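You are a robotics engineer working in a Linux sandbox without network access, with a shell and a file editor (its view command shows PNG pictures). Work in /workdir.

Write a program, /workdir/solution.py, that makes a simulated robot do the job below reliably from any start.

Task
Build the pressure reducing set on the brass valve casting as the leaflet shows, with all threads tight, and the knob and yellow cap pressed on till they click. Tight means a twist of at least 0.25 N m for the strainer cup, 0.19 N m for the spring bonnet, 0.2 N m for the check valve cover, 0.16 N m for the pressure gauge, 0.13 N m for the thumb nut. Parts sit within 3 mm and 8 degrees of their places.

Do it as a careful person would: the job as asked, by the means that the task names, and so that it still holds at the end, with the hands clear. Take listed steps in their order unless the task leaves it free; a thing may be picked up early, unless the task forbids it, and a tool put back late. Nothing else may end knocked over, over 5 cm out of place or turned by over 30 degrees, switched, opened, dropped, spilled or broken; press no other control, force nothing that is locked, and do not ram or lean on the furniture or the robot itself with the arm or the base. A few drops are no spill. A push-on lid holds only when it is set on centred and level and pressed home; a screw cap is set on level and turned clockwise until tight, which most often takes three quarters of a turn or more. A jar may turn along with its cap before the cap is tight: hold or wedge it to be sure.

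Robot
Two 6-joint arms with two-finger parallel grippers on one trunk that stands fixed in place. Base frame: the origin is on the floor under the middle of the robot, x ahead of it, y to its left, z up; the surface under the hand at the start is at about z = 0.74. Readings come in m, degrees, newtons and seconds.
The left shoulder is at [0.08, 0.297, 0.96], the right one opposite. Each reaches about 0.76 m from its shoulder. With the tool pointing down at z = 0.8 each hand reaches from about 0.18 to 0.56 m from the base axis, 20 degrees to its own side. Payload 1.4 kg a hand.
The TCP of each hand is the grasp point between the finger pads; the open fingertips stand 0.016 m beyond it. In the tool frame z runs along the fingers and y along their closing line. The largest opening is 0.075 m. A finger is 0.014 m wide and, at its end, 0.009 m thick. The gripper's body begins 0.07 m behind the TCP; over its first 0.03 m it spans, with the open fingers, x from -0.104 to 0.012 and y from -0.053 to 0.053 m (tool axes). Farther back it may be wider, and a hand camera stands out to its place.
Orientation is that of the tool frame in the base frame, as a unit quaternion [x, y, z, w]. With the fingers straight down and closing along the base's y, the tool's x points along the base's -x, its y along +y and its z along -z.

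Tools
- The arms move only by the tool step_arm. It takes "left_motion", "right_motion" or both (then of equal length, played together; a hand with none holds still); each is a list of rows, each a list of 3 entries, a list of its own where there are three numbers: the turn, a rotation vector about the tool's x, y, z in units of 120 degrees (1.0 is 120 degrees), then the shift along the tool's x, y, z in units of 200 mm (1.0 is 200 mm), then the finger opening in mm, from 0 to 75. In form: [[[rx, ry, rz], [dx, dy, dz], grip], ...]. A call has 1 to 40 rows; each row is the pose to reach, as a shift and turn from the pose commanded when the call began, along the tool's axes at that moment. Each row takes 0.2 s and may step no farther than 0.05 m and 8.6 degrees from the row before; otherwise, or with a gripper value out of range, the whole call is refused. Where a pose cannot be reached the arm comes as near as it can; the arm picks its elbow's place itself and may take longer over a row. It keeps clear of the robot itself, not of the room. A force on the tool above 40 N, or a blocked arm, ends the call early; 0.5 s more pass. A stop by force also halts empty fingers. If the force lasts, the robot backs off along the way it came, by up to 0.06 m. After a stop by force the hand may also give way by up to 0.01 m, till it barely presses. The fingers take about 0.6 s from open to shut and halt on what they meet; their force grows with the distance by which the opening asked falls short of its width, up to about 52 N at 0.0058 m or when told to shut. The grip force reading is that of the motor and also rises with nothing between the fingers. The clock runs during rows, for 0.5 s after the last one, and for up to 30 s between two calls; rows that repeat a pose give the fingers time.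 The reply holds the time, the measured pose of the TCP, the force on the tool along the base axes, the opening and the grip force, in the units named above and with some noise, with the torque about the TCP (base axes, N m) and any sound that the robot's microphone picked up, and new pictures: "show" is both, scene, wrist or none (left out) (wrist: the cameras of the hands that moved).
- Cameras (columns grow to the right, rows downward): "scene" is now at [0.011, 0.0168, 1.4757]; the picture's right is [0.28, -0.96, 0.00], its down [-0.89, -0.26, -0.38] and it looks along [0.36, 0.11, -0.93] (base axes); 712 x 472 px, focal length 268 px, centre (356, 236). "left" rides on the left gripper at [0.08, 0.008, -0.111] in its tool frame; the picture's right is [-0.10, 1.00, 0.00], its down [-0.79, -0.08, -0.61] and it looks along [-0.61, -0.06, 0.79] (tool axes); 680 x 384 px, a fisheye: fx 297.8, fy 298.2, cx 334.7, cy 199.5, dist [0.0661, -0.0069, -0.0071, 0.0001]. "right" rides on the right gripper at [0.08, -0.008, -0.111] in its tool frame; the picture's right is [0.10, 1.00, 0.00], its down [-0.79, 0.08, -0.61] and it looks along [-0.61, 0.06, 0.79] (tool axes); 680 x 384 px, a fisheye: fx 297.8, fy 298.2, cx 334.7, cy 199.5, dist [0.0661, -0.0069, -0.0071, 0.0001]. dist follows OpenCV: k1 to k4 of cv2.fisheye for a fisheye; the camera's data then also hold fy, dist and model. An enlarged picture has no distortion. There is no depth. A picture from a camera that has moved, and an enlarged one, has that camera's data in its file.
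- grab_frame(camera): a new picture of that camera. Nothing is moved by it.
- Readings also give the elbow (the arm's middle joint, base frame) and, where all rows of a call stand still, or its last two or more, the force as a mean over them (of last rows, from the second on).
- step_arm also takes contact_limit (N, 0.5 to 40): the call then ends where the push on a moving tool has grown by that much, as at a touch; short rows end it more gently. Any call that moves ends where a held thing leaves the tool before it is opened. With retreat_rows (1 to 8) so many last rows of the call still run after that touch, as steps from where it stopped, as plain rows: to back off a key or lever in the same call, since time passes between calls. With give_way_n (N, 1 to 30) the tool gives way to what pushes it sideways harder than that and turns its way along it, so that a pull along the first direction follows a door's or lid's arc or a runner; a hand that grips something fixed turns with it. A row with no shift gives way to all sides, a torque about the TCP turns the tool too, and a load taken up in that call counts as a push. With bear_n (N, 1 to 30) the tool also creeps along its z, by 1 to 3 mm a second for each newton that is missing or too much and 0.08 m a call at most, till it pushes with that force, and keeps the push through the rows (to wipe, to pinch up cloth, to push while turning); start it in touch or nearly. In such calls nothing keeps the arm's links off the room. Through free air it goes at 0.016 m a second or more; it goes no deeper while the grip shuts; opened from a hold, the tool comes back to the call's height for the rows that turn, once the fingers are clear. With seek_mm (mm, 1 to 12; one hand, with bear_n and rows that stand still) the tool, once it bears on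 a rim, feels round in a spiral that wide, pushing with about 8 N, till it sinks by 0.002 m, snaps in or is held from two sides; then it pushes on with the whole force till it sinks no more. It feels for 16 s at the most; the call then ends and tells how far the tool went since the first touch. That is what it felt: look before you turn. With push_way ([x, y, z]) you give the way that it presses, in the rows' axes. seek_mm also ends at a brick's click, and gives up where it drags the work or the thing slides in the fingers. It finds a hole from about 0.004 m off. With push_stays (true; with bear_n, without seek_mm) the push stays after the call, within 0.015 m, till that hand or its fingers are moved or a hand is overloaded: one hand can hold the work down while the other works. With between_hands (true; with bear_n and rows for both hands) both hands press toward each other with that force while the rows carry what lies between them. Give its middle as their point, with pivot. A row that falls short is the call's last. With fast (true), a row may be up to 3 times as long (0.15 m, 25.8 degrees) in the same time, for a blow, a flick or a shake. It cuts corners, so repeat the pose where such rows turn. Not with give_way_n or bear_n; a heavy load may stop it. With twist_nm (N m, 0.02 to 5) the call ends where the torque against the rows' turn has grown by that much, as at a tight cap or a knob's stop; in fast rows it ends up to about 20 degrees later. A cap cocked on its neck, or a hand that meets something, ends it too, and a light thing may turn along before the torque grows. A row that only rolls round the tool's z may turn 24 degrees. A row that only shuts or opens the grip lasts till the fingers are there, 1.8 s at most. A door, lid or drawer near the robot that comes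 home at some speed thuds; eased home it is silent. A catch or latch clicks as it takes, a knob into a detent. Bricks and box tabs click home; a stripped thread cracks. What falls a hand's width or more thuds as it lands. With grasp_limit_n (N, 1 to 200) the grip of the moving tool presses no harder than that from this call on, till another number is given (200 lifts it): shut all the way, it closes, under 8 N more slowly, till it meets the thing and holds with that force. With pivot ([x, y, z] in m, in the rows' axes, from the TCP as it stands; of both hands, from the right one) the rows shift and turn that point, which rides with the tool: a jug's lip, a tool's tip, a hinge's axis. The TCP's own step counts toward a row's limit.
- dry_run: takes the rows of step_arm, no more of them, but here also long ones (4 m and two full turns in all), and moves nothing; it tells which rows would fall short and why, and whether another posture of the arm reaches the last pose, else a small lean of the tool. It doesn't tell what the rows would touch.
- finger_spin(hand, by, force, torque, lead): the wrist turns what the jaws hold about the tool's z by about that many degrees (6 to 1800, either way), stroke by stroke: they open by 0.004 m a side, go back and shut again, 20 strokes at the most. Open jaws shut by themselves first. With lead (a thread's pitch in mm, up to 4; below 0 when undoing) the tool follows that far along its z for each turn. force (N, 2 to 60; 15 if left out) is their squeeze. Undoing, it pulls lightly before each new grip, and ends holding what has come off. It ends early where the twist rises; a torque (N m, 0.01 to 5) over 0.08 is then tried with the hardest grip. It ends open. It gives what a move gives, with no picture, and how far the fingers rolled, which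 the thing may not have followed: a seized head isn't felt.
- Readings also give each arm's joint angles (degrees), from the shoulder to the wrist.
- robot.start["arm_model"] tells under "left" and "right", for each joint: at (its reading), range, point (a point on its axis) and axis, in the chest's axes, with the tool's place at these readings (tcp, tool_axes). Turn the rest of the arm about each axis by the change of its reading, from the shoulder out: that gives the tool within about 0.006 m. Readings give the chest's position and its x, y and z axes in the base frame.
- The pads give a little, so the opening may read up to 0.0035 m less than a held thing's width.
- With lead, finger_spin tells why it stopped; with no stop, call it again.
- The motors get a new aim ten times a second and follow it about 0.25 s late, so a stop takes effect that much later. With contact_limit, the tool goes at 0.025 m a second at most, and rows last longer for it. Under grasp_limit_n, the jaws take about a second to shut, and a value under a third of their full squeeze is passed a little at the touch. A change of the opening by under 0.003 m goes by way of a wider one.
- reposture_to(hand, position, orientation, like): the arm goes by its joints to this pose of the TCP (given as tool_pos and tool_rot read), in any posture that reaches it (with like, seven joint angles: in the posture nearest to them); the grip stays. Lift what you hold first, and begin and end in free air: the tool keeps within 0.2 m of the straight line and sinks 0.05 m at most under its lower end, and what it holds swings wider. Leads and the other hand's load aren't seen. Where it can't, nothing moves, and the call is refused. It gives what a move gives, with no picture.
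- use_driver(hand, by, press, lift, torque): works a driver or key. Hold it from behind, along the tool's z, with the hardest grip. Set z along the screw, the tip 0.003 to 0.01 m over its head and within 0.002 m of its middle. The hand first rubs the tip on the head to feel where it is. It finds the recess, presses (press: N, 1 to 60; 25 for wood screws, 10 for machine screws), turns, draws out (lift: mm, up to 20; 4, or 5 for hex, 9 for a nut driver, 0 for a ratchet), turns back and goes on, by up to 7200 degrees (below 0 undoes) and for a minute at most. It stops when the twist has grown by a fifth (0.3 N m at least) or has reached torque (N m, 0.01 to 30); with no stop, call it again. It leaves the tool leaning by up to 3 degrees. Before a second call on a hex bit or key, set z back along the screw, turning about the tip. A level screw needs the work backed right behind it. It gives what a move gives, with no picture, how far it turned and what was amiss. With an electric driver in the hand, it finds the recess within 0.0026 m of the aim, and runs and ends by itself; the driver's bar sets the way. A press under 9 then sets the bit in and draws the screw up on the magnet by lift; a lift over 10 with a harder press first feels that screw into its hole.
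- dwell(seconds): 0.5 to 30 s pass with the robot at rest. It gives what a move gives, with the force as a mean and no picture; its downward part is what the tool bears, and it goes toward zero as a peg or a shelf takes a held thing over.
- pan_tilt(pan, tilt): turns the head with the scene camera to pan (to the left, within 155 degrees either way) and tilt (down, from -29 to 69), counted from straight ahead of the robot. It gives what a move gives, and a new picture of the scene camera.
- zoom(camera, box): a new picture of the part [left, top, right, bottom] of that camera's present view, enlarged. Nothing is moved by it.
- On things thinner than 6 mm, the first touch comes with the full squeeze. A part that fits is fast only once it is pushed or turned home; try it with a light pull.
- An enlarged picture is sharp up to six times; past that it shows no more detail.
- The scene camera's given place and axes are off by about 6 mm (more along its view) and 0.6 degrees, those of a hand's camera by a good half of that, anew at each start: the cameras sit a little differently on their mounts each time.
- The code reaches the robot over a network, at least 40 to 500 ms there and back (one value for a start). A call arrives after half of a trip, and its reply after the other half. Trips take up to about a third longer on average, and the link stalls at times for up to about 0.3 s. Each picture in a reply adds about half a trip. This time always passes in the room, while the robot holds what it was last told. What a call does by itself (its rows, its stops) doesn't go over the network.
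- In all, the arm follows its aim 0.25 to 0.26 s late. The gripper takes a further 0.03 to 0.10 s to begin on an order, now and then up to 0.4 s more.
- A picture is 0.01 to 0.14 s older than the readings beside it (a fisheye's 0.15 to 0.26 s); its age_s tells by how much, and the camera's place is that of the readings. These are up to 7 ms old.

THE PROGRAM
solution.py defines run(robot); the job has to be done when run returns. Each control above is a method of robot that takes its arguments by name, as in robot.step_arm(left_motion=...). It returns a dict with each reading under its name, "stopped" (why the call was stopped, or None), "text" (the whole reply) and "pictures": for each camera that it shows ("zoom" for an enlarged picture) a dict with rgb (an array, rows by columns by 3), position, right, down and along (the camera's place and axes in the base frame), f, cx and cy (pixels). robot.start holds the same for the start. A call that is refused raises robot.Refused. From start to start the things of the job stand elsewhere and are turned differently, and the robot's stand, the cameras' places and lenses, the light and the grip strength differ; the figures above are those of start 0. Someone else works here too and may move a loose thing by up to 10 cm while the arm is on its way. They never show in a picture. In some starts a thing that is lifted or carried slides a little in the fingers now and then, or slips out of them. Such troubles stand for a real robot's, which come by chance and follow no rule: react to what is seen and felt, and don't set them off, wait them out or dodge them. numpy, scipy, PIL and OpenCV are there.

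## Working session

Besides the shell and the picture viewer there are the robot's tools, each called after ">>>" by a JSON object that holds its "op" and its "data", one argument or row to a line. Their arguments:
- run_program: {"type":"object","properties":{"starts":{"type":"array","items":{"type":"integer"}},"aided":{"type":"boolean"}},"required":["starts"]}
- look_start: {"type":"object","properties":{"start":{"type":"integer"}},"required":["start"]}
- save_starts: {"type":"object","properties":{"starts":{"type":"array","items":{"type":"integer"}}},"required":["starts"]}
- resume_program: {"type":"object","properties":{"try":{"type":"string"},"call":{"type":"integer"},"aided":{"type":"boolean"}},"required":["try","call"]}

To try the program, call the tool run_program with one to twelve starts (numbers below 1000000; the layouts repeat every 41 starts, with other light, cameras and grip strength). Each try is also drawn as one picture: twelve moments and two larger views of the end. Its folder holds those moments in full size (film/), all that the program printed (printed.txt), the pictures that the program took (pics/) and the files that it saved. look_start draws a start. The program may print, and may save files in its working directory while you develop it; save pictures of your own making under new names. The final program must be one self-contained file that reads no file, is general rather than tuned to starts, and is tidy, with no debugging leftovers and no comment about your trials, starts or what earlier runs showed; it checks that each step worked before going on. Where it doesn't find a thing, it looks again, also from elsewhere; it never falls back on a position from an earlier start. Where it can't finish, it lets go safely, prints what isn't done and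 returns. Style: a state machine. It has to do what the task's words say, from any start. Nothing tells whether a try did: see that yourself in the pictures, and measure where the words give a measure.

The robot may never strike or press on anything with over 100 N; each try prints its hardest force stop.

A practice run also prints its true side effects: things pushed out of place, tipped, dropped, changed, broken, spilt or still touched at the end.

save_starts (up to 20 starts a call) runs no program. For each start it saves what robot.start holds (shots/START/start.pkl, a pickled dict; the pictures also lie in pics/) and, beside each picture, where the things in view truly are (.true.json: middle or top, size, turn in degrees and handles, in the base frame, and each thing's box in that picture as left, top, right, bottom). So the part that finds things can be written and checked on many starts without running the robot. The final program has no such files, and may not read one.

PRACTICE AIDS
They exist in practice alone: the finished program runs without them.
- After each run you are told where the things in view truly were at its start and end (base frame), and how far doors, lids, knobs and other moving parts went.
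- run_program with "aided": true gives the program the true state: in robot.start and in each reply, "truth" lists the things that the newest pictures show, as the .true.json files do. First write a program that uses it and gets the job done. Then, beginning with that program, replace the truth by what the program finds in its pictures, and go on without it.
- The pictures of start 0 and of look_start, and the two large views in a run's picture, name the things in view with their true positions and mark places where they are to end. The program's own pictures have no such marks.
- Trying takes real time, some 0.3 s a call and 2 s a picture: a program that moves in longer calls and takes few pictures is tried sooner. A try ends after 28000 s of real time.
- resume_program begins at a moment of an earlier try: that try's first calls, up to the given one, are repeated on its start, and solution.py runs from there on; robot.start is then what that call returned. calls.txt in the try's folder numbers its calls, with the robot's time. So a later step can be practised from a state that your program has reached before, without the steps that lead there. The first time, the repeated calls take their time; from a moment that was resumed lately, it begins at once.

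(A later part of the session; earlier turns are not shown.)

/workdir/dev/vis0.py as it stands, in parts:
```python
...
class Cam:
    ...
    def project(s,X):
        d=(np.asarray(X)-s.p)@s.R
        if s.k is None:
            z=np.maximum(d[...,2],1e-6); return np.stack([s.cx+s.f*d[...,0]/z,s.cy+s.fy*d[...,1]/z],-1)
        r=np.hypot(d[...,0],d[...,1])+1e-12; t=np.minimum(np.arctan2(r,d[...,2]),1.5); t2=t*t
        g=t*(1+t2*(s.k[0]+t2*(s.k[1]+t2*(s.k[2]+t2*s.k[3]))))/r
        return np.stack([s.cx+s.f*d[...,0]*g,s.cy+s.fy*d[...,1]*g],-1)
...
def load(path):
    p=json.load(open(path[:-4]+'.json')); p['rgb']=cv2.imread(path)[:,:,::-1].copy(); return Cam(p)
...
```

>>> {"op": "run_program", "data": {
  "starts": [2,3,4,5,6,7,8,9]
}}

```text
start 2: the program ran to its end; ended at 49 s after 33 calls; force stops 0; side effects: none; picture: runs/006_start2/film.png
truly, at the start (base frame, m): valve casting middle [0.342, -0.32, 0.773], turned -90.0 degrees; strainer mesh middle [0.452, 0.22, 0.794], turned -90.0 degrees; cup seal middle [0.314, 0.22, 0.766], turned -90.0 degrees; reducer cartridge middle [0.357, 0.156, 0.771], turned 92.0 degrees; diaphragm middle [0.314, 0.15, 0.771], turned -90.0 degrees; slip ring middle [0.413, -0.079, 0.759], turned -107.0 degrees; coil spring middle [0.468, -0.195, 0.76], turned 34.0 degrees; spring plate middle [0.194, 0.18, 0.749], turned -71.0 degrees; check valve middle [0.402, -0.199, 0.758], turned -178.0 degrees; fibre washer middle [0.314, 0.01, 0.766], turned -90.0 degrees; stop lever middle [0.25, 0.124, 0.766], turned -90.0 degrees; strainer cup middle [0.517, 0.186, 0.771], turned -40.0 degrees; spring bonnet middle [0.399, 0.094, 0.791], turned -109.0 degrees; setting knob middle [0.245, -0.148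, 0.749], turned -142.0 degrees; check valve cover middle [0.223, -0.268, 0.753], turned 47.0 degrees; test point cap middle [0.279, -0.221, 0.748], turned 123.0 degrees
truly, at the end (base frame, m): valve casting middle [0.342, -0.32, 0.773], turned -90.0 degrees; strainer mesh middle [0.452, 0.22, 0.794], turned -90.0 degrees; cup seal middle [0.314, 0.22, 0.766], turned -90.0 degrees; reducer cartridge middle [0.357, 0.156, 0.771], turned 92.0 degrees; diaphragm middle [0.314, 0.15, 0.771], turned -90.0 degrees; slip ring middle [0.413, -0.079, 0.759], turned -107.0 degrees; coil spring middle [0.468, -0.195, 0.76], turned 34.0 degrees; spring plate middle [0.194, 0.18, 0.749], turned -71.0 degrees; check valve middle [0.402, -0.199, 0.758], turned -178.0 degrees; fibre washer middle [0.314, 0.01, 0.766], turned -90.0 degrees; stop lever middle [0.25, 0.124, 0.766], turned -90.0 degrees; strainer cup middle [0.517, 0.186, 0.771], turned -40.0 degrees; spring bonnet middle [0.399, 0.094, 0.791], turned -109.0 degrees; setting knob middle [0.245, -0.148, 0.749], turned -142.0 degrees; check valve cover middle [0.223, -0.268, 0.753], turned 47.0 degrees; test point cap middle [0.279, -0.221, 0.748], turned 123.0 degrees

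start 3: the program ran to its end; ended at 49 s after 33 calls; force stops 0; side effects: none; picture: runs/006_start3/film.png
truly, at the start (base frame, m): valve casting middle [0.264, -0.196, 0.773], turned -83.0 degrees; strainer mesh middle [0.452, 0.37, 0.794], turned -90.0 degrees; cup seal middle [0.314, 0.37, 0.766], turned -90.0 degrees; reducer cartridge middle [0.205, 0.257, 0.757], turned 48.0 degrees; diaphragm middle [0.314, 0.3, 0.771], turned -90.0 degrees; slip ring middle [0.523, 0.28, 0.745], turned 60.0 degrees; coil spring middle [0.458, -0.102, 0.76], turned -147.0 degrees; spring plate middle [0.437, 0.122, 0.763], turned -112.0 degrees; check valve middle [0.181, 0.297, 0.75], turned 90.0 degrees; fibre washer middle [0.314, 0.16, 0.766], turned -90.0 degrees; stop lever middle [0.25, 0.274, 0.766], turned -90.0 degrees; strainer cup middle [0.522, 0.34, 0.771], turned 95.0 degrees; spring bonnet middle [0.45, 0.203, 0.791], turned 97.0 degrees; setting knob middle [0.301, 0.066, 0.763], turned 133.0 degrees; check valve cover middle [0.349, 0.237, 0.767], turned 169.0 degrees; test point cap middle [0.211, 0.112, 0.748], turned -20.0 degrees
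truly, at the end (base frame, m): valve casting middle [0.264, -0.196, 0.773], turned -83.0 degrees; strainer mesh middle [0.452, 0.37, 0.794], turned -90.0 degrees; cup seal middle [0.314, 0.37, 0.766], turned -90.0 degrees; reducer cartridge middle [0.205, 0.257, 0.757], turned 48.0 degrees; diaphragm middle [0.314, 0.3, 0.771], turned -90.0 degrees; slip ring middle [0.523, 0.28, 0.745], turned 60.0 degrees; coil spring middle [0.458, -0.102, 0.76], turned -147.0 degrees; spring plate middle [0.437, 0.122, 0.763], turned -112.0 degrees; check valve middle [0.181, 0.297, 0.75], turned 90.0 degrees; fibre washer middle [0.314, 0.16, 0.766], turned -90.0 degrees; stop lever middle [0.25, 0.274, 0.766], turned -90.0 degrees; strainer cup middle [0.522, 0.34, 0.771], turned 95.0 degrees; spring bonnet middle [0.45, 0.203, 0.791], turned 97.0 degrees; setting knob middle [0.301, 0.066, 0.763], turned 133.0 degrees; check valve cover middle [0.349, 0.237, 0.767], turned 169.0 degrees; test point cap middle [0.211, 0.112, 0.748], turned -20.0 degrees

start 4: the program ran to its end; ended at 61 s after 33 calls; force stops 0; side effects: none; picture: runs/006_start4/film.png
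truly, at the start (base frame, m): valve casting middle [0.41, -0.198, 0.773], turned -86.0 degrees; strainer mesh middle [0.552, 0.37, 0.794], turned -90.0 degrees; cup seal middle [0.414, 0.37, 0.766], turned -90.0 degrees; reducer cartridge middle [0.624, 0.403, 0.757], turned 117.0 degrees; diaphragm middle [0.414, 0.3, 0.771], turned -90.0 degrees; slip ring middle [0.346, 0.033, 0.745], turned -125.0 degrees; coil spring middle [0.453, 0.46, 0.76], turned -1.0 degrees; spring plate middle [0.293, 0.291, 0.749], turned -87.0 degrees; check valve middle [0.558, 0.288, 0.772], turned -85.0 degrees; fibre washer middle [0.414, 0.16, 0.766], turned -90.0 degrees; stop lever middle [0.35, 0.274, 0.766], turned -90.0 degrees; strainer cup middle [0.547, 0.233, 0.785], turned -168.0 degrees; spring bonnet middle [0.449, 0.0, 0.762], turned -179.0 degrees; setting knob middle [0.516, 0.432, 0.749], turned 57.0 degrees; check valve cover middle [0.322, -0.036, 0.753], turned -14.0 degrees; test point cap middle [0.534, -0.192, 0.748], turned -158.0 degrees
truly, at the end (base frame, m): valve casting middle [0.41, -0.198, 0.773], turned -86.0 degrees; strainer mesh middle [0.552, 0.37, 0.794], turned -90.0 degrees; cup seal middle [0.414, 0.37, 0.766], turned -90.0 degrees; reducer cartridge middle [0.624, 0.403, 0.757], turned 117.0 degrees; diaphragm middle [0.414, 0.3, 0.771], turned -90.0 degrees; slip ring middle [0.346, 0.033, 0.745], turned -125.0 degrees; coil spring middle [0.453, 0.46, 0.76], turned -1.0 degrees; spring plate middle [0.293, 0.291, 0.749], turned -87.0 degrees; check valve middle [0.558, 0.288, 0.772], turned -85.0 degrees; fibre washer middle [0.414, 0.16, 0.766], turned -90.0 degrees; stop lever middle [0.35, 0.274, 0.766], turned -90.0 degrees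; strainer cup middle [0.547, 0.233, 0.785], turned -168.0 degrees; spring bonnet middle [0.449, 0.0, 0.762], turned -179.0 degrees; setting knob middle [0.516, 0.432, 0.749], turned 57.0 degrees; check valve cover middle [0.322, -0.036, 0.753], turned -14.0 degrees; test point cap middle [0.534, -0.192, 0.748], turned -158.0 degrees

start 5: the program ran to its end; ended at 48 s after 33 calls; force stops 0; side effects: none; picture: runs/006_start5/film.png
truly, at the start (base frame, m): valve casting middle [0.498, -0.149, 0.773], turned -99.0 degrees; strainer mesh middle [0.602, 0.42, 0.794], turned -90.0 degrees; cup seal middle [0.464, 0.42, 0.766], turned -90.0 degrees; reducer cartridge middle [0.695, 0.356, 0.757], turned 101.0 degrees; diaphragm middle [0.464, 0.35, 0.771], turned -90.0 degrees; slip ring middle [0.609, 0.001, 0.745], turned -14.0 degrees; coil spring middle [0.663, 0.41, 0.76], turned -59.0 degrees; spring plate middle [0.647, 0.33, 0.752], turned -12.0 degrees; check valve middle [0.407, 0.491, 0.75], turned -179.0 degrees; fibre washer middle [0.464, 0.21, 0.766], turned -90.0 degrees; stop lever middle [0.4, 0.324, 0.766], turned -90.0 degrees; strainer cup middle [0.565, 0.481, 0.771], turned 168.0 degrees; spring bonnet middle [0.567, 0.148, 0.791], turned 24.0 degrees; setting knob middle [0.466, 0.09, 0.749], turned 59.0 degrees; check valve cover middle [0.35, 0.207, 0.753], turned 37.0 degrees; test point cap middle [0.509, 0.252, 0.762], turned 151.0 degrees
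truly, at the end (base frame, m): valve casting middle [0.498, -0.149, 0.773], turned -99.0 degrees; strainer mesh middle [0.602, 0.42, 0.794], turned -90.0 degrees; cup seal middle [0.464, 0.42, 0.766], turned -90.0 degrees; reducer cartridge middle [0.695, 0.356, 0.757], turned 101.0 degrees; diaphragm middle [0.464, 0.35, 0.771], turned -90.0 degrees; slip ring middle [0.609, 0.001, 0.745], turned -14.0 degrees; coil spring middle [0.663, 0.41, 0.76], turned -59.0 degrees; spring plate middle [0.647, 0.33, 0.752], turned -12.0 degrees; check valve middle [0.407, 0.491, 0.75], turned -179.0 degrees; fibre washer middle [0.464, 0.21, 0.766], turned -90.0 degrees; stop lever middle [0.4, 0.324, 0.766], turned -90.0 degrees; strainer cup middle [0.565, 0.481, 0.771], turned 168.0 degrees; spring bonnet middle [0.567, 0.148, 0.791], turned 24.0 degrees; setting knob middle [0.466, 0.09, 0.749], turned 59.0 degrees; check valve cover middle [0.35, 0.207, 0.753], turned 37.0 degrees; test point cap middle [0.509, 0.252, 0.762], turned 151.0 degrees

start 6: the program ran to its end; ended at 50 s after 33 calls; force stops 0; side effects: none; picture: runs/006_start6/film.png
truly, at the start (base frame, m): valve casting middle [0.459, -0.191, 0.773], turned -80.0 degrees; strainer mesh middle [0.502, 0.37, 0.794], turned -90.0 degrees; cup seal middle [0.364, 0.37, 0.766], turned -90.0 degrees; reducer cartridge middle [0.344, 0.439, 0.757], turned 21.0 degrees; diaphragm middle [0.364, 0.3, 0.771], turned -90.0 degrees; slip ring middle [0.337, 0.031, 0.745], turned 72.0 degrees; coil spring middle [0.251, 0.308, 0.76], turned 106.0 degrees; spring plate middle [0.524, 0.07, 0.763], turned 0.0 degrees; check valve middle [0.583, 0.32, 0.758], turned 15.0 degrees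; fibre washer middle [0.364, 0.16, 0.766], turned -90.0 degrees; stop lever middle [0.3, 0.274, 0.766], turned -90.0 degrees; strainer cup middle [0.459, 0.095, 0.785], turned 43.0 degrees; spring bonnet middle [0.41, 0.451, 0.777], turned 29.0 degrees; setting knob middle [0.241, -0.012, 0.749], turned 128.0 degrees; check valve cover middle [0.258, 0.052, 0.759], turned -176.0 degrees; test point cap middle [0.248, 0.236, 0.748], turned 12.0 degrees
truly, at the end (base frame, m): valve casting middle [0.459, -0.191, 0.773], turned -80.0 degrees; strainer mesh middle [0.502, 0.37, 0.794], turned -90.0 degrees; cup seal middle [0.364, 0.37, 0.766], turned -90.0 degrees; reducer cartridge middle [0.344, 0.439, 0.757], turned 21.0 degrees; diaphragm middle [0.364, 0.3, 0.771], turned -90.0 degrees; slip ring middle [0.337, 0.031, 0.745], turned 72.0 degrees; coil spring middle [0.251, 0.308, 0.76], turned 106.0 degrees; spring plate middle [0.524, 0.07, 0.763], turned 0.0 degrees; check valve middle [0.583, 0.32, 0.758], turned 15.0 degrees; fibre washer middle [0.364, 0.16, 0.766], turned -90.0 degrees; stop lever middle [0.3, 0.274, 0.766], turned -90.0 degrees; strainer cup middle [0.459, 0.095, 0.785], turned 43.0 degrees; spring bonnet middle [0.41, 0.451, 0.777], turned 29.0 degrees; setting knob middle [0.241, -0.012, 0.749], turned 128.0 degrees; check valve cover middle [0.258, 0.052, 0.759], turned -176.0 degrees; test point cap middle [0.248, 0.236, 0.748], turned 12.0 degrees

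start 7: the program ran to its end; ended at 51 s after 33 calls; force stops 0; side effects: none; picture: runs/006_start7/film.png
truly, at the start (base frame, m): valve casting middle [0.486, -0.179, 0.773], turned 95.0 degrees; strainer mesh middle [0.552, 0.32, 0.794], turned -90.0 degrees; cup seal middle [0.414, 0.32, 0.766], turned -90.0 degrees; reducer cartridge middle [0.539, 0.201, 0.771], turned -2.0 degrees; diaphragm middle [0.414, 0.25, 0.771], turned -90.0 degrees; slip ring middle [0.577, -0.002, 0.753], turned 162.0 degrees; coil spring middle [0.359, -0.106, 0.76], turned 71.0 degrees; spring plate middle [0.404, -0.042, 0.749], turned -89.0 degrees; check valve middle [0.58, -0.104, 0.758], turned -103.0 degrees; fibre washer middle [0.414, 0.11, 0.766], turned -90.0 degrees; stop lever middle [0.35, 0.224, 0.766], turned -90.0 degrees; strainer cup middle [0.636, 0.267, 0.771], turned -171.0 degrees; spring bonnet middle [0.513, 0.409, 0.777], turned 51.0 degrees; setting knob middle [0.331, -0.018, 0.749], turned 114.0 degrees; check valve cover middle [0.354, -0.229, 0.753], turned 176.0 degrees; test point cap middle [0.527, -0.039, 0.748], turned 4.0 degrees
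truly, at the end (base frame, m): valve casting middle [0.486, -0.179, 0.773], turned 95.0 degrees; strainer mesh middle [0.552, 0.32, 0.794], turned -90.0 degrees; cup seal middle [0.414, 0.32, 0.766], turned -90.0 degrees; reducer cartridge middle [0.539, 0.201, 0.771], turned -2.0 degrees; diaphragm middle [0.414, 0.25, 0.771], turned -90.0 degrees; slip ring middle [0.577, -0.002, 0.753], turned 162.0 degrees; coil spring middle [0.359, -0.106, 0.76], turned 71.0 degrees; spring plate middle [0.404, -0.042, 0.749], turned -89.0 degrees; check valve middle [0.58, -0.104, 0.758], turned -103.0 degrees; fibre washer middle [0.414, 0.11, 0.766], turned -90.0 degrees; stop lever middle [0.35, 0.224, 0.766], turned -90.0 degrees; strainer cup middle [0.636, 0.267, 0.771], turned -171.0 degrees; spring bonnet middle [0.513, 0.409, 0.777], turned 51.0 degrees; setting knob middle [0.331, -0.018, 0.749], turned 114.0 degrees; check valve cover middle [0.354, -0.229, 0.753], turned 176.0 degrees; test point cap middle [0.527, -0.039, 0.748], turned 4.0 degrees

start 8: the program ran to its end; ended at 43 s after 33 calls; force stops 0; side effects: none; picture: runs/006_start8/film.png
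truly, at the start (base frame, m): valve casting middle [0.419, -0.318, 0.773], turned -110.0 degrees; strainer mesh middle [0.602, 0.27, 0.794], turned -90.0 degrees; cup seal middle [0.464, 0.27, 0.766], turned -90.0 degrees; reducer cartridge middle [0.684, 0.304, 0.757], turned 52.0 degrees; diaphragm middle [0.464, 0.2, 0.771], turned -90.0 degrees; slip ring middle [0.401, -0.05, 0.754], turned 157.0 degrees; coil spring middle [0.342, -0.023, 0.76], turned 83.0 degrees; spring plate middle [0.592, 0.157, 0.763], turned 153.0 degrees; check valve middle [0.38, 0.097, 0.772], turned 115.0 degrees; fibre washer middle [0.464, 0.06, 0.766], turned -90.0 degrees; stop lever middle [0.4, 0.174, 0.766], turned -90.0 degrees; strainer cup middle [0.498, 0.129, 0.785], turned 121.0 degrees; spring bonnet middle [0.534, 0.29, 0.791], turned -154.0 degrees; setting knob middle [0.52, -0.096, 0.749], turned -151.0 degrees; check valve cover middle [0.603, -0.104, 0.753], turned 10.0 degrees; test point cap middle [0.475, -0.077, 0.748], turned 46.0 degrees
truly, at the end (base frame, m): valve casting middle [0.419, -0.318, 0.773], turned -110.0 degrees; strainer mesh middle [0.602, 0.27, 0.794], turned -90.0 degrees; cup seal middle [0.464, 0.27, 0.766], turned -90.0 degrees; reducer cartridge middle [0.684, 0.304, 0.757], turned 52.0 degrees; diaphragm middle [0.464, 0.2, 0.771], turned -90.0 degrees; slip ring middle [0.401, -0.05, 0.754], turned 157.0 degrees; coil spring middle [0.342, -0.023, 0.76], turned 83.0 degrees; spring plate middle [0.592, 0.157, 0.763], turned 153.0 degrees; check valve middle [0.38, 0.097, 0.772], turned 115.0 degrees; fibre washer middle [0.464, 0.06, 0.766], turned -90.0 degrees; stop lever middle [0.4, 0.174, 0.766], turned -90.0 degrees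; strainer cup middle [0.498, 0.129, 0.785], turned 121.0 degrees; spring bonnet middle [0.534, 0.29, 0.791], turned -154.0 degrees; setting knob middle [0.52, -0.096, 0.749], turned -151.0 degrees; check valve cover middle [0.603, -0.104, 0.753], turned 10.0 degrees; test point cap middle [0.475, -0.077, 0.748], turned 46.0 degrees

start 9: the program ran to its end; ended at 48 s after 33 calls; force stops 0; side effects: none; picture: runs/006_start9/film.png
truly, at the start (base frame, m): valve casting middle [0.414, -0.242, 0.773], turned 89.0 degrees; strainer mesh middle [0.552, 0.27, 0.794], turned -90.0 degrees; cup seal middle [0.414, 0.27, 0.766], turned -90.0 degrees; reducer cartridge middle [0.36, 0.078, 0.771], turned 140.0 degrees; diaphragm middle [0.414, 0.2, 0.771], turned -90.0 degrees; slip ring middle [0.604, 0.284, 0.745], turned -111.0 degrees; coil spring middle [0.3, 0.203, 0.76], turned -149.0 degrees; spring plate middle [0.463, 0.025, 0.763], turned -146.0 degrees; check valve middle [0.297, -0.132, 0.758], turned 3.0 degrees; fibre washer middle [0.414, 0.06, 0.766], turned -90.0 degrees; stop lever middle [0.35, 0.174, 0.766], turned -90.0 degrees; strainer cup middle [0.514, 0.347, 0.771], turned -123.0 degrees; spring bonnet middle [0.384, 0.345, 0.777], turned -76.0 degrees; setting knob middle [0.489, -0.052, 0.757], turned 155.0 degrees; check valve cover middle [0.321, -0.106, 0.755], turned -62.0 degrees; test point cap middle [0.337, -0.131, 0.748], turned 14.0 degrees
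truly, at the end (base frame, m): valve casting middle [0.414, -0.242, 0.773], turned 89.0 degrees; strainer mesh middle [0.552, 0.27, 0.794], turned -90.0 degrees; cup seal middle [0.414, 0.27, 0.766], turned -90.0 degrees; reducer cartridge middle [0.36, 0.078, 0.771], turned 140.0 degrees; diaphragm middle [0.414, 0.2, 0.771], turned -90.0 degrees; slip ring middle [0.604, 0.284, 0.745], turned -111.0 degrees; coil spring middle [0.3, 0.203, 0.76], turned -149.0 degrees; spring plate middle [0.463, 0.025, 0.763], turned -146.0 degrees; check valve middle [0.297, -0.132, 0.758], turned 3.0 degrees; fibre washer middle [0.414, 0.06, 0.766], turned -90.0 degrees; stop lever middle [0.35, 0.174, 0.766], turned -90.0 degrees; strainer cup middle [0.514, 0.347, 0.771], turned -123.0 degrees; spring bonnet middle [0.384, 0.345, 0.777], turned -76.0 degrees; setting knob middle [0.489, -0.052, 0.757], turned 155.0 degrees; check valve cover middle [0.321, -0.106, 0.755], turned -62.0 degrees; test point cap middle [0.337, -0.131, 0.748], turned 14.0 degrees
```

```bash
cd /workdir; ls -l --time-style=full-iso runs/006*/log.pkl
```

```text
-rw-r--r-- 1 agent agent 68311 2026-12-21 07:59:08.175422527 +0000 runs/006_start2/log.pkl
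-rw-r--r-- 1 agent agent 68335 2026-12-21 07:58:28.643421165 +0000 runs/006_start3/log.pkl
-rw-r--r-- 1 agent agent 68298 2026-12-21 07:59:10.691422614 +0000 runs/006_start4/log.pkl
-rw-r--r-- 1 agent agent 68347 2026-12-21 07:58:27.767421135 +0000 runs/006_start5/log.pkl
-rw-r--r-- 1 agent agent 68317 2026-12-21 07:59:06.619422474 +0000 runs/006_start6/log.pkl
-rw-r--r-- 1 agent agent 68248 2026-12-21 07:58:28.215421150 +0000 runs/006_start7/log.pkl
-rw-r--r-- 1 agent agent 68051 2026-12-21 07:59:02.551422333 +0000 runs/006_start8/log.pkl
-rw-r--r-- 1 agent agent 68201 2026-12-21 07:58:26.799421101 +0000 runs/006_start9/log.pkl
```

>>> {"op": "run_program", "data": {
  "starts": [0,10,11,12,13,14,15,16,17,18,19]
}}

```text
start 0: the program ran to its end; ended at 57 s after 33 calls; force stops 0; side effects: none; picture: runs/007_start0/film.png
truly, at the start (base frame, m): valve casting middle [0.373, -0.15, 0.773], turned -89.0 degrees; strainer mesh middle [0.502, 0.42, 0.794], turned -90.0 degrees; cup seal middle [0.364, 0.42, 0.766], turned -90.0 degrees; reducer cartridge middle [0.572, 0.375, 0.757], turned 80.0 degrees; diaphragm middle [0.364, 0.35, 0.771], turned -90.0 degrees; slip ring middle [0.504, 0.103, 0.755], turned 13.0 degrees; coil spring middle [0.291, 0.212, 0.774], turned 128.0 degrees; spring plate middle [0.467, 0.023, 0.749], turned 79.0 degrees; check valve middle [0.399, 0.088, 0.758], turned 154.0 degrees; fibre washer middle [0.364, 0.21, 0.766], turned -90.0 degrees; stop lever middle [0.3, 0.324, 0.766], turned -90.0 degrees; strainer cup middle [0.498, 0.323, 0.785], turned 14.0 degrees; spring bonnet middle [0.345, 0.033, 0.762], turned -18.0 degrees; setting knob middle [0.271, 0.457, 0.757], turned 42.0 degrees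; check valve cover middle [0.439, 0.181, 0.767], turned 100.0 degrees; test point cap middle [0.518, -0.05, 0.748], turned -39.0 degrees
truly, at the end (base frame, m): valve casting middle [0.373, -0.15, 0.773], turned -89.0 degrees; strainer mesh middle [0.502, 0.42, 0.794], turned -90.0 degrees; cup seal middle [0.364, 0.42, 0.766], turned -90.0 degrees; reducer cartridge middle [0.572, 0.375, 0.757], turned 80.0 degrees; diaphragm middle [0.364, 0.35, 0.771], turned -90.0 degrees; slip ring middle [0.504, 0.103, 0.755], turned 13.0 degrees; coil spring middle [0.291, 0.212, 0.774], turned 128.0 degrees; spring plate middle [0.467, 0.023, 0.749], turned 79.0 degrees; check valve middle [0.399, 0.088, 0.758], turned 154.0 degrees; fibre washer middle [0.364, 0.21, 0.766], turned -90.0 degrees; stop lever middle [0.3, 0.324, 0.766], turned -90.0 degrees; strainer cup middle [0.498, 0.323, 0.785], turned 14.0 degrees; spring bonnet middle [0.345, 0.033, 0.762], turned -18.0 degrees; setting knob middle [0.271, 0.457, 0.757], turned 42.0 degrees; check valve cover middle [0.439, 0.181, 0.767], turned 100.0 degrees; test point cap middle [0.518, -0.05, 0.748], turned -39.0 degrees

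start 10: the program ran to its end; ended at 50 s after 33 calls; force stops 0; side effects: none; picture: runs/007_start10/film.png
truly, at the start (base frame, m): valve casting middle [0.37, -0.284, 0.773], turned -91.0 degrees; strainer mesh middle [0.502, 0.27, 0.794], turned -90.0 degrees; cup seal middle [0.364, 0.27, 0.766], turned -90.0 degrees; reducer cartridge middle [0.271, 0.242, 0.77], turned -95.0 degrees; diaphragm middle [0.364, 0.2, 0.771], turned -90.0 degrees; slip ring middle [0.3, 0.328, 0.745], turned -168.0 degrees; coil spring middle [0.374, 0.001, 0.774], turned -51.0 degrees; spring plate middle [0.496, 0.019, 0.763], turned 105.0 degrees; check valve middle [0.301, 0.078, 0.772], turned -83.0 degrees; fibre washer middle [0.364, 0.06, 0.766], turned -90.0 degrees; stop lever middle [0.3, 0.174, 0.766], turned -90.0 degrees; strainer cup middle [0.586, 0.197, 0.761], turned -102.0 degrees; spring bonnet middle [0.436, 0.286, 0.791], turned -29.0 degrees; setting knob middle [0.36, 0.147, 0.763], turned -177.0 degrees; check valve cover middle [0.256, -0.046, 0.76], turned -111.0 degrees; test point cap middle [0.401, 0.059, 0.762], turned 82.0 degrees
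truly, at the end (base frame, m): valve casting middle [0.37, -0.284, 0.773], turned -91.0 degrees; strainer mesh middle [0.502, 0.27, 0.794], turned -90.0 degrees; cup seal middle [0.364, 0.27, 0.766], turned -90.0 degrees; reducer cartridge middle [0.271, 0.242, 0.77], turned -95.0 degrees; diaphragm middle [0.364, 0.2, 0.771], turned -90.0 degrees; slip ring middle [0.3, 0.328, 0.745], turned -168.0 degrees; coil spring middle [0.374, 0.001, 0.774], turned -51.0 degrees; spring plate middle [0.496, 0.019, 0.763], turned 105.0 degrees; check valve middle [0.301, 0.078, 0.772], turned -83.0 degrees; fibre washer middle [0.364, 0.06, 0.766], turned -90.0 degrees; stop lever middle [0.3, 0.174, 0.766], turned -90.0 degrees; strainer cup middle [0.586, 0.197, 0.761], turned -102.0 degrees; spring bonnet middle [0.436, 0.286, 0.791], turned -29.0 degrees; setting knob middle [0.36, 0.147, 0.763], turned -177.0 degrees; check valve cover middle [0.256, -0.046, 0.76], turned -111.0 degrees; test point cap middle [0.401, 0.059, 0.762], turned 82.0 degrees

start 11: the program ran to its end; ended at 55 s after 33 calls; force stops 0; side effects: none; picture: runs/007_start11/film.png
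truly, at the start (base frame, m): valve casting middle [0.338, -0.303, 0.773], turned -102.0 degrees; strainer mesh middle [0.452, 0.27, 0.794], turned -90.0 degrees; cup seal middle [0.314, 0.27, 0.766], turned -90.0 degrees; reducer cartridge middle [0.405, 0.107, 0.771], turned 31.0 degrees; diaphragm middle [0.314, 0.2, 0.771], turned -90.0 degrees; slip ring middle [0.359, -0.001, 0.759], turned 106.0 degrees; coil spring middle [0.24, -0.036, 0.774], turned -38.0 degrees; spring plate middle [0.244, 0.273, 0.763], turned -24.0 degrees; check valve middle [0.357, 0.127, 0.772], turned -36.0 degrees; fibre washer middle [0.314, 0.06, 0.766], turned -90.0 degrees; stop lever middle [0.25, 0.174, 0.766], turned -90.0 degrees; strainer cup middle [0.5, 0.33, 0.771], turned 56.0 degrees; spring bonnet middle [0.349, 0.362, 0.777], turned -89.0 degrees; setting knob middle [0.46, -0.07, 0.749], turned -161.0 degrees; check valve cover middle [0.192, 0.27, 0.753], turned 85.0 degrees; test point cap middle [0.287, 0.108, 0.762], turned 92.0 degrees
truly, at the end (base frame, m): valve casting middle [0.338, -0.303, 0.773], turned -102.0 degrees; strainer mesh middle [0.452, 0.27, 0.794], turned -90.0 degrees; cup seal middle [0.314, 0.27, 0.766], turned -90.0 degrees; reducer cartridge middle [0.405, 0.107, 0.771], turned 31.0 degrees; diaphragm middle [0.314, 0.2, 0.771], turned -90.0 degrees; slip ring middle [0.359, -0.001, 0.759], turned 106.0 degrees; coil spring middle [0.24, -0.036, 0.774], turned -38.0 degrees; spring plate middle [0.244, 0.273, 0.763], turned -24.0 degrees; check valve middle [0.357, 0.127, 0.772], turned -36.0 degrees; fibre washer middle [0.314, 0.06, 0.766], turned -90.0 degrees; stop lever middle [0.25, 0.174, 0.766], turned -90.0 degrees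; strainer cup middle [0.5, 0.33, 0.771], turned 56.0 degrees; spring bonnet middle [0.349, 0.362, 0.777], turned -89.0 degrees; setting knob middle [0.46, -0.07, 0.749], turned -161.0 degrees; check valve cover middle [0.192, 0.27, 0.753], turned 85.0 degrees; test point cap middle [0.287, 0.108, 0.762], turned 92.0 degrees

start 12: the program ran to its end; ended at 43 s after 33 calls; force stops 0; side effects: none; picture: runs/007_start12/film.png
truly, at the start (base frame, m): valve casting middle [0.308, -0.238, 0.773], turned -77.0 degrees; strainer mesh middle [0.502, 0.32, 0.794], turned -90.0 degrees; cup seal middle [0.364, 0.32, 0.766], turned -90.0 degrees; reducer cartridge middle [0.435, 0.408, 0.757], turned -173.0 degrees; diaphragm middle [0.364, 0.25, 0.771], turned -90.0 degrees; slip ring middle [0.282, 0.049, 0.759], turned 20.0 degrees; coil spring middle [0.572, 0.334, 0.76], turned 140.0 degrees; spring plate middle [0.525, 0.225, 0.763], turned -56.0 degrees; check valve middle [0.491, -0.078, 0.758], turned -2.0 degrees; fibre washer middle [0.364, 0.11, 0.766], turned -90.0 degrees; stop lever middle [0.3, 0.224, 0.766], turned -90.0 degrees; strainer cup middle [0.394, -0.046, 0.76], turned -89.0 degrees; spring bonnet middle [0.511, 0.384, 0.777], turned 94.0 degrees; setting knob middle [0.431, -0.115, 0.749], turned -126.0 degrees; check valve cover middle [0.245, 0.241, 0.753], turned 30.0 degrees; test point cap middle [0.474, 0.04, 0.762], turned 5.0 degrees
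truly, at the end (base frame, m): valve casting middle [0.308, -0.238, 0.773], turned -77.0 degrees; strainer mesh middle [0.502, 0.32, 0.794], turned -90.0 degrees; cup seal middle [0.364, 0.32, 0.766], turned -90.0 degrees; reducer cartridge middle [0.435, 0.408, 0.757], turned -173.0 degrees; diaphragm middle [0.364, 0.25, 0.771], turned -90.0 degrees; slip ring middle [0.282, 0.049, 0.759], turned 20.0 degrees; coil spring middle [0.572, 0.334, 0.76], turned 140.0 degrees; spring plate middle [0.525, 0.225, 0.763], turned -56.0 degrees; check valve middle [0.491, -0.078, 0.758], turned -2.0 degrees; fibre washer middle [0.364, 0.11, 0.766], turned -90.0 degrees; stop lever middle [0.3, 0.224, 0.766], turned -90.0 degrees; strainer cup middle [0.394, -0.046, 0.76], turned -89.0 degrees; spring bonnet middle [0.511, 0.384, 0.777], turned 94.0 degrees; setting knob middle [0.431, -0.115, 0.749], turned -126.0 degrees; check valve cover middle [0.245, 0.241, 0.753], turned 30.0 degrees; test point cap middle [0.474, 0.04, 0.762], turned 5.0 degrees

start 13: the program ran to its end; ended at 48 s after 33 calls; force stops 0; side effects: none; picture: runs/007_start13/film.png
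truly, at the start (base frame, m): valve casting middle [0.508, -0.229, 0.773], turned 72.0 degrees; strainer mesh middle [0.552, 0.32, 0.794], turned -90.0 degrees; cup seal middle [0.414, 0.32, 0.766], turned -90.0 degrees; reducer cartridge middle [0.284, 0.127, 0.751], turned 90.0 degrees; diaphragm middle [0.414, 0.25, 0.771], turned -90.0 degrees; slip ring middle [0.309, 0.219, 0.754], turned 90.0 degrees; coil spring middle [0.457, 0.171, 0.774], turned -68.0 degrees; spring plate middle [0.404, -0.006, 0.749], turned 27.0 degrees; check valve middle [0.501, 0.151, 0.772], turned 5.0 degrees; fibre washer middle [0.414, 0.11, 0.766], turned -90.0 degrees; stop lever middle [0.35, 0.224, 0.766], turned -90.0 degrees; strainer cup middle [0.643, 0.31, 0.76], turned 88.0 degrees; spring bonnet middle [0.495, 0.067, 0.791], turned 99.0 degrees; setting knob middle [0.493, -0.024, 0.749], turned -88.0 degrees; check valve cover middle [0.351, 0.348, 0.767], turned 69.0 degrees; test point cap middle [0.47, 0.299, 0.762], turned -152.0 degrees
truly, at the end (base frame, m): valve casting middle [0.508, -0.229, 0.773], turned 72.0 degrees; strainer mesh middle [0.552, 0.32, 0.794], turned -90.0 degrees; cup seal middle [0.414, 0.32, 0.766], turned -90.0 degrees; reducer cartridge middle [0.284, 0.127, 0.751], turned 90.0 degrees; diaphragm middle [0.414, 0.25, 0.771], turned -90.0 degrees; slip ring middle [0.309, 0.219, 0.754], turned 90.0 degrees; coil spring middle [0.457, 0.171, 0.774], turned -68.0 degrees; spring plate middle [0.404, -0.006, 0.749], turned 27.0 degrees; check valve middle [0.501, 0.151, 0.772], turned 5.0 degrees; fibre washer middle [0.414, 0.11, 0.766], turned -90.0 degrees; stop lever middle [0.35, 0.224, 0.766], turned -90.0 degrees; strainer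 cup middle [0.643, 0.31, 0.76], turned 88.0 degrees; spring bonnet middle [0.495, 0.067, 0.791], turned 99.0 degrees; setting knob middle [0.493, -0.024, 0.749], turned -88.0 degrees; check valve cover middle [0.351, 0.348, 0.767], turned 69.0 degrees; test point cap middle [0.47, 0.299, 0.762], turned -152.0 degrees

start 14: the program ran to its end; ended at 59 s after 33 calls; force stops 0; side effects: none; picture: runs/007_start14/film.png
truly, at the start (base frame, m): valve casting middle [0.406, -0.318, 0.773], turned 88.0 degrees; strainer mesh middle [0.602, 0.22, 0.794], turned -90.0 degrees; cup seal middle [0.464, 0.22, 0.766], turned -90.0 degrees; reducer cartridge middle [0.474, 0.091, 0.771], turned 72.0 degrees; diaphragm middle [0.464, 0.15, 0.771], turned -90.0 degrees; slip ring middle [0.579, -0.13, 0.745], turned 26.0 degrees; coil spring middle [0.504, -0.209, 0.76], turned 148.0 degrees; spring plate middle [0.389, -0.003, 0.763], turned -55.0 degrees; check valve middle [0.408, 0.184, 0.772], turned -4.0 degrees; fibre washer middle [0.464, 0.01, 0.766], turned -90.0 degrees; stop lever middle [0.4, 0.124, 0.766], turned -90.0 degrees; strainer cup middle [0.583, 0.048, 0.785], turned 104.0 degrees; spring bonnet middle [0.545, 0.286, 0.777], turned 19.0 degrees; setting knob middle [0.48, 0.278, 0.749], turned 82.0 degrees; check valve cover middle [0.492, -0.16, 0.755], turned -41.0 degrees; pressure gauge middle [0.587, -0.212, 0.761], turned 15.0 degrees
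truly, at the end (base frame, m): valve casting middle [0.406, -0.318, 0.773], turned 88.0 degrees; strainer mesh middle [0.602, 0.22, 0.794], turned -90.0 degrees; cup seal middle [0.464, 0.22, 0.766], turned -90.0 degrees; reducer cartridge middle [0.474, 0.091, 0.771], turned 72.0 degrees; diaphragm middle [0.464, 0.15, 0.771], turned -90.0 degrees; slip ring middle [0.579, -0.13, 0.745], turned 26.0 degrees; coil spring middle [0.504, -0.209, 0.76], turned 148.0 degrees; spring plate middle [0.389, -0.003, 0.763], turned -55.0 degrees; check valve middle [0.408, 0.184, 0.772], turned -4.0 degrees; fibre washer middle [0.464, 0.01, 0.766], turned -90.0 degrees; stop lever middle [0.4, 0.124, 0.766], turned -90.0 degrees; strainer cup middle [0.583, 0.048, 0.785], turned 104.0 degrees; spring bonnet middle [0.545, 0.286, 0.777], turned 19.0 degrees; setting knob middle [0.48, 0.278, 0.749], turned 82.0 degrees; check valve cover middle [0.492, -0.16, 0.755], turned -41.0 degrees; test point cap middle [0.688, 0.126, 0.748], turned -161.0 degrees

start 15: the program ran to its end; ended at 51 s after 33 calls; force stops 0; side effects: none; picture: runs/007_start15/film.png
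truly, at the start (base frame, m): valve casting middle [0.537, -0.263, 0.773], turned 71.0 degrees; strainer mesh middle [0.602, 0.32, 0.794], turned -90.0 degrees; cup seal middle [0.464, 0.32, 0.766], turned -90.0 degrees; reducer cartridge middle [0.4, 0.391, 0.751], turned 1.0 degrees; diaphragm middle [0.464, 0.25, 0.771], turned -90.0 degrees; slip ring middle [0.679, 0.308, 0.745], turned 160.0 degrees; coil spring middle [0.54, 0.279, 0.774], turned -45.0 degrees; spring plate middle [0.333, 0.17, 0.749], turned -47.0 degrees; check valve middle [0.379, -0.097, 0.758], turned 130.0 degrees; fibre washer middle [0.464, 0.11, 0.766], turned -90.0 degrees; stop lever middle [0.4, 0.224, 0.766], turned -90.0 degrees; strainer cup middle [0.445, 0.404, 0.771], turned -85.0 degrees; spring bonnet middle [0.613, -0.022, 0.782], turned -4.0 degrees; setting knob middle [0.577, 0.124, 0.763], turned -117.0 degrees; check valve cover middle [0.39, 0.291, 0.767], turned -74.0 degrees; test point cap middle [0.34, 0.246, 0.748], turned -16.0 degrees
truly, at the end (base frame, m): valve casting middle [0.537, -0.263, 0.773], turned 71.0 degrees; strainer mesh middle [0.602, 0.32, 0.794], turned -90.0 degrees; cup seal middle [0.464, 0.32, 0.766], turned -90.0 degrees; reducer cartridge middle [0.4, 0.391, 0.751], turned 1.0 degrees; diaphragm middle [0.464, 0.25, 0.771], turned -90.0 degrees; slip ring middle [0.679, 0.308, 0.745], turned 160.0 degrees; coil spring middle [0.54, 0.279, 0.774], turned -45.0 degrees; spring plate middle [0.333, 0.17, 0.749], turned -47.0 degrees; check valve middle [0.379, -0.097, 0.758], turned 130.0 degrees; fibre washer middle [0.464, 0.11, 0.766], turned -90.0 degrees; stop lever middle [0.4, 0.224, 0.766], turned -90.0 degrees; strainer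 cup middle [0.445, 0.404, 0.771], turned -85.0 degrees; spring bonnet middle [0.613, -0.022, 0.782], turned -4.0 degrees; setting knob middle [0.577, 0.124, 0.763], turned -117.0 degrees; check valve cover middle [0.39, 0.291, 0.767], turned -74.0 degrees; test point cap middle [0.34, 0.246, 0.748], turned -16.0 degrees

start 16: the program ran to its end; ended at 47 s after 33 calls; force stops 0; side effects: none; picture: runs/007_start16/film.png
truly, at the start (base frame, m): valve casting middle [0.356, -0.294, 0.773], turned -73.0 degrees; strainer mesh middle [0.502, 0.27, 0.794], turned -90.0 degrees; cup seal middle [0.364, 0.27, 0.766], turned -90.0 degrees; reducer cartridge middle [0.437, 0.236, 0.771], turned 26.0 degrees; diaphragm middle [0.364, 0.2, 0.771], turned -90.0 degrees; slip ring middle [0.393, 0.341, 0.745], turned 84.0 degrees; coil spring middle [0.497, -0.072, 0.76], turned -70.0 degrees; spring plate middle [0.375, 0.124, 0.763], turned 51.0 degrees; check valve middle [0.442, 0.021, 0.772], turned 81.0 degrees; fibre washer middle [0.364, 0.06, 0.766], turned -90.0 degrees; stop lever middle [0.3, 0.174, 0.766], turned -90.0 degrees; strainer cup middle [0.462, 0.149, 0.785], turned 149.0 degrees; spring bonnet middle [0.473, 0.345, 0.777], turned 65.0 degrees; setting knob middle [0.502, -0.145, 0.749], turned -8.0 degrees; check valve cover middle [0.239, 0.061, 0.753], turned -123.0 degrees; test point cap middle [0.275, 0.272, 0.762], turned 127.0 degrees
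truly, at the end (base frame, m): valve casting middle [0.356, -0.294, 0.773], turned -73.0 degrees; strainer mesh middle [0.502, 0.27, 0.794], turned -90.0 degrees; cup seal middle [0.364, 0.27, 0.766], turned -90.0 degrees; reducer cartridge middle [0.437, 0.236, 0.771], turned 26.0 degrees; diaphragm middle [0.364, 0.2, 0.771], turned -90.0 degrees; slip ring middle [0.393, 0.341, 0.745], turned 84.0 degrees; coil spring middle [0.497, -0.072, 0.76], turned -70.0 degrees; spring plate middle [0.375, 0.124, 0.763], turned 51.0 degrees; check valve middle [0.442, 0.021, 0.772], turned 81.0 degrees; fibre washer middle [0.364, 0.06, 0.766], turned -90.0 degrees; stop lever middle [0.3, 0.174, 0.766], turned -90.0 degrees; strainer cup middle [0.462, 0.149, 0.785], turned 149.0 degrees; spring bonnet middle [0.473, 0.345, 0.777], turned 65.0 degrees; setting knob middle [0.502, -0.145, 0.749], turned -8.0 degrees; check valve cover middle [0.239, 0.061, 0.753], turned -123.0 degrees; test point cap middle [0.275, 0.272, 0.762], turned 127.0 degrees

start 17: the program ran to its end; ended at 44 s after 33 calls; force stops 0; side effects: none; picture: runs/007_start17/film.png
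truly, at the start (base frame, m): valve casting middle [0.342, -0.141, 0.773], turned 99.0 degrees; strainer mesh middle [0.552, 0.37, 0.794], turned -90.0 degrees; cup seal middle [0.414, 0.37, 0.766], turned -90.0 degrees; reducer cartridge middle [0.467, 0.331, 0.77], turned -105.0 degrees; diaphragm middle [0.414, 0.3, 0.771], turned -90.0 degrees; slip ring middle [0.55, 0.213, 0.759], turned -34.0 degrees; coil spring middle [0.509, 0.019, 0.76], turned 85.0 degrees; spring plate middle [0.293, 0.326, 0.749], turned -40.0 degrees; check valve middle [0.447, 0.118, 0.772], turned -80.0 degrees; fibre washer middle [0.414, 0.16, 0.766], turned -90.0 degrees; stop lever middle [0.35, 0.274, 0.766], turned -90.0 degrees; strainer cup middle [0.626, 0.406, 0.771], turned -156.0 degrees; spring bonnet middle [0.333, 0.189, 0.791], turned 148.0 degrees; setting knob middle [0.537, 0.116, 0.763], turned -158.0 degrees; check valve cover middle [0.344, 0.365, 0.767], turned 13.0 degrees; test point cap middle [0.487, 0.41, 0.748], turned 0.0 degrees
truly, at the end (base frame, m): valve casting middle [0.342, -0.141, 0.773], turned 99.0 degrees; strainer mesh middle [0.552, 0.37, 0.794], turned -90.0 degrees; cup seal middle [0.414, 0.37, 0.766], turned -90.0 degrees; reducer cartridge middle [0.467, 0.331, 0.77], turned -105.0 degrees; diaphragm middle [0.414, 0.3, 0.771], turned -90.0 degrees; slip ring middle [0.55, 0.213, 0.759], turned -34.0 degrees; coil spring middle [0.509, 0.019, 0.76], turned 85.0 degrees; spring plate middle [0.293, 0.326, 0.749], turned -40.0 degrees; check valve middle [0.447, 0.118, 0.772], turned -80.0 degrees; fibre washer middle [0.414, 0.16, 0.766], turned -90.0 degrees; stop lever middle [0.35, 0.274, 0.766], turned -90.0 degrees; strainer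 cup middle [0.626, 0.406, 0.771], turned -156.0 degrees; spring bonnet middle [0.333, 0.189, 0.791], turned 148.0 degrees; setting knob middle [0.537, 0.116, 0.763], turned -158.0 degrees; check valve cover middle [0.344, 0.365, 0.767], turned 13.0 degrees; test point cap middle [0.487, 0.41, 0.748], turned 0.0 degrees

start 18: the program ran to its end; ended at 47 s after 33 calls; force stops 0; side effects: none; picture: runs/007_start18/film.png
truly, at the start (base frame, m): valve casting middle [0.41, -0.181, 0.773], turned -92.0 degrees; strainer mesh middle [0.552, 0.37, 0.794], turned -90.0 degrees; cup seal middle [0.414, 0.37, 0.766], turned -90.0 degrees; reducer cartridge middle [0.364, 0.111, 0.771], turned 138.0 degrees; diaphragm middle [0.414, 0.3, 0.771], turned -90.0 degrees; slip ring middle [0.33, 0.405, 0.755], turned 114.0 degrees; coil spring middle [0.53, 0.192, 0.774], turned 31.0 degrees; spring plate middle [0.302, 0.138, 0.749], turned 156.0 degrees; check valve middle [0.504, 0.372, 0.772], turned -66.0 degrees; fibre washer middle [0.414, 0.16, 0.766], turned -90.0 degrees; stop lever middle [0.35, 0.274, 0.766], turned -90.0 degrees; strainer cup middle [0.551, 0.251, 0.785], turned -73.0 degrees; spring bonnet middle [0.539, -0.043, 0.777], turned -138.0 degrees; setting knob middle [0.564, 0.141, 0.763], turned -94.0 degrees; check valve cover middle [0.403, 0.03, 0.753], turned 101.0 degrees; test point cap middle [0.305, 0.322, 0.748], turned 21.0 degrees
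truly, at the end (base frame, m): valve casting middle [0.41, -0.181, 0.773], turned -92.0 degrees; strainer mesh middle [0.552, 0.37, 0.794], turned -90.0 degrees; cup seal middle [0.414, 0.37, 0.766], turned -90.0 degrees; reducer cartridge middle [0.364, 0.111, 0.771], turned 138.0 degrees; diaphragm middle [0.414, 0.3, 0.771], turned -90.0 degrees; slip ring middle [0.33, 0.405, 0.755], turned 114.0 degrees; coil spring middle [0.53, 0.192, 0.774], turned 31.0 degrees; spring plate middle [0.302, 0.138, 0.749], turned 156.0 degrees; check valve middle [0.504, 0.372, 0.772], turned -66.0 degrees; fibre washer middle [0.414, 0.16, 0.766], turned -90.0 degrees; stop lever middle [0.35, 0.274, 0.766], turned -90.0 degrees; strainer cup middle [0.551, 0.251, 0.785], turned -73.0 degrees; spring bonnet middle [0.539, -0.043, 0.777], turned -138.0 degrees; setting knob middle [0.564, 0.141, 0.763], turned -94.0 degrees; check valve cover middle [0.403, 0.03, 0.753], turned 101.0 degrees; test point cap middle [0.305, 0.322, 0.748], turned 21.0 degrees

start 19: the program ran to its end; ended at 46 s after 33 calls; force stops 0; side effects: none; picture: runs/007_start19/film.png
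truly, at the start (base frame, m): valve casting middle [0.484, -0.299, 0.773], turned -16.0 degrees; strainer mesh middle [0.602, 0.22, 0.794], turned -90.0 degrees; cup seal middle [0.464, 0.22, 0.766], turned -90.0 degrees; reducer cartridge middle [0.664, 0.155, 0.757], turned -138.0 degrees; diaphragm middle [0.464, 0.15, 0.771], turned -90.0 degrees; slip ring middle [0.587, -0.144, 0.745], turned -95.0 degrees; coil spring middle [0.572, 0.064, 0.774], turned -166.0 degrees; spring plate middle [0.526, -0.001, 0.763], turned 114.0 degrees; check valve middle [0.378, -0.029, 0.772], turned -149.0 degrees; fibre washer middle [0.464, 0.01, 0.766], turned -90.0 degrees; stop lever middle [0.4, 0.124, 0.766], turned -90.0 degrees; strainer cup middle [0.575, 0.308, 0.771], turned 107.0 degrees; spring bonnet middle [0.648, 0.276, 0.782], turned -3.0 degrees; setting knob middle [0.429, -0.11, 0.749], turned 34.0 degrees; check valve cover middle [0.338, 0.074, 0.753], turned -160.0 degrees; pressure gauge middle [0.491, -0.14, 0.761], turned -171.0 degrees
truly, at the end (base frame, m): valve casting middle [0.484, -0.299, 0.773], turned -16.0 degrees; strainer mesh middle [0.602, 0.22, 0.794], turned -90.0 degrees; cup seal middle [0.464, 0.22, 0.766], turned -90.0 degrees; reducer cartridge middle [0.664, 0.155, 0.757], turned -138.0 degrees; diaphragm middle [0.464, 0.15, 0.771], turned -90.0 degrees; slip ring middle [0.587, -0.144, 0.745], turned -95.0 degrees; coil spring middle [0.572, 0.064, 0.774], turned -166.0 degrees; spring plate middle [0.526, -0.001, 0.763], turned 114.0 degrees; check valve middle [0.378, -0.029, 0.772], turned -149.0 degrees; fibre washer middle [0.464, 0.01, 0.766], turned -90.0 degrees; stop lever middle [0.4, 0.124, 0.766], turned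 -90.0 degrees; strainer cup middle [0.575, 0.308, 0.771], turned 107.0 degrees; spring bonnet middle [0.648, 0.276, 0.782], turned -3.0 degrees; setting knob middle [0.429, -0.11, 0.749], turned 34.0 degrees; check valve cover middle [0.338, 0.074, 0.753], turned -160.0 degrees; test point cap middle [0.622, 0.057, 0.762], turned 80.0 degrees
```

```bash
cd /workdir
cd dev; cat >> vis0.py <<'EOF'
def survey_dir(s):
    return '../runs/005_start1' if s==1 else (f'../runs/006_start{s}' if 2<=s<=9 else f'../runs/007_start{s}')
def tiles(s): return [load(f) for f in sorted(glob.glob(survey_dir(s)+'/pics/*zoom.png'))[:12]]
def truth(s): return {o['name']:o for o in json.load(open(f'../shots/{s}/pics/000_scene.true.json'))['things']}
def mosaic(cams,x0,x1,y0,y1,res,z=0.755):
    X,Y=np.meshgrid(np.arange(x1,x0,-res),np.arange(y1,y0,-res),indexing='ij'); G=np.stack([X,Y,X*0+z],-1)
    S=np.zeros(G.shape,np.float32);W=np.zeros(G.shape[:2],np.float32)
    for c in cams:
        uv=c.project(G).astype(np.float32); h,w=c.rgb.shape[:2]
        wt=np.clip(np.minimum(np.minimum(uv[...,0],w-1-uv[...,0]),np.minimum(uv[...,1],h-1-uv[...,1])),0,None)**2
        S+=cv2.remap(cv2.GaussianBlur(c.rgb,(0,0),res*700),uv[...,0],uv[...,1],cv2.INTER_LINEAR)*wt[...,None];W+=wt
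    return (S/(W[...,None]+1e-6)).astype(np.uint8)
EOF
python3 - <<'EOF'
from vis0 import *
ims=[]
for s in range(20):
    m=mosaic(tiles(s),0.14,0.76,-0.52,0.56,0.00165).copy()
    cv2.putText(m,str(s),(5,25),0,0.9,(255,255,0),2); ims.append(m)
for k,sel in enumerate(([2,3,4,5,6,7,8,9,10],[11,12,14,15,16,17,18,19,1])):
    cv2.imwrite(f'../tmp/lay{k}.png',np.vstack([np.hstack([ims[i] for i in sel[j:j+3]]) for j in (0,3,6)])[:,:,::-1])
EOF
```

```text
(no output)
```

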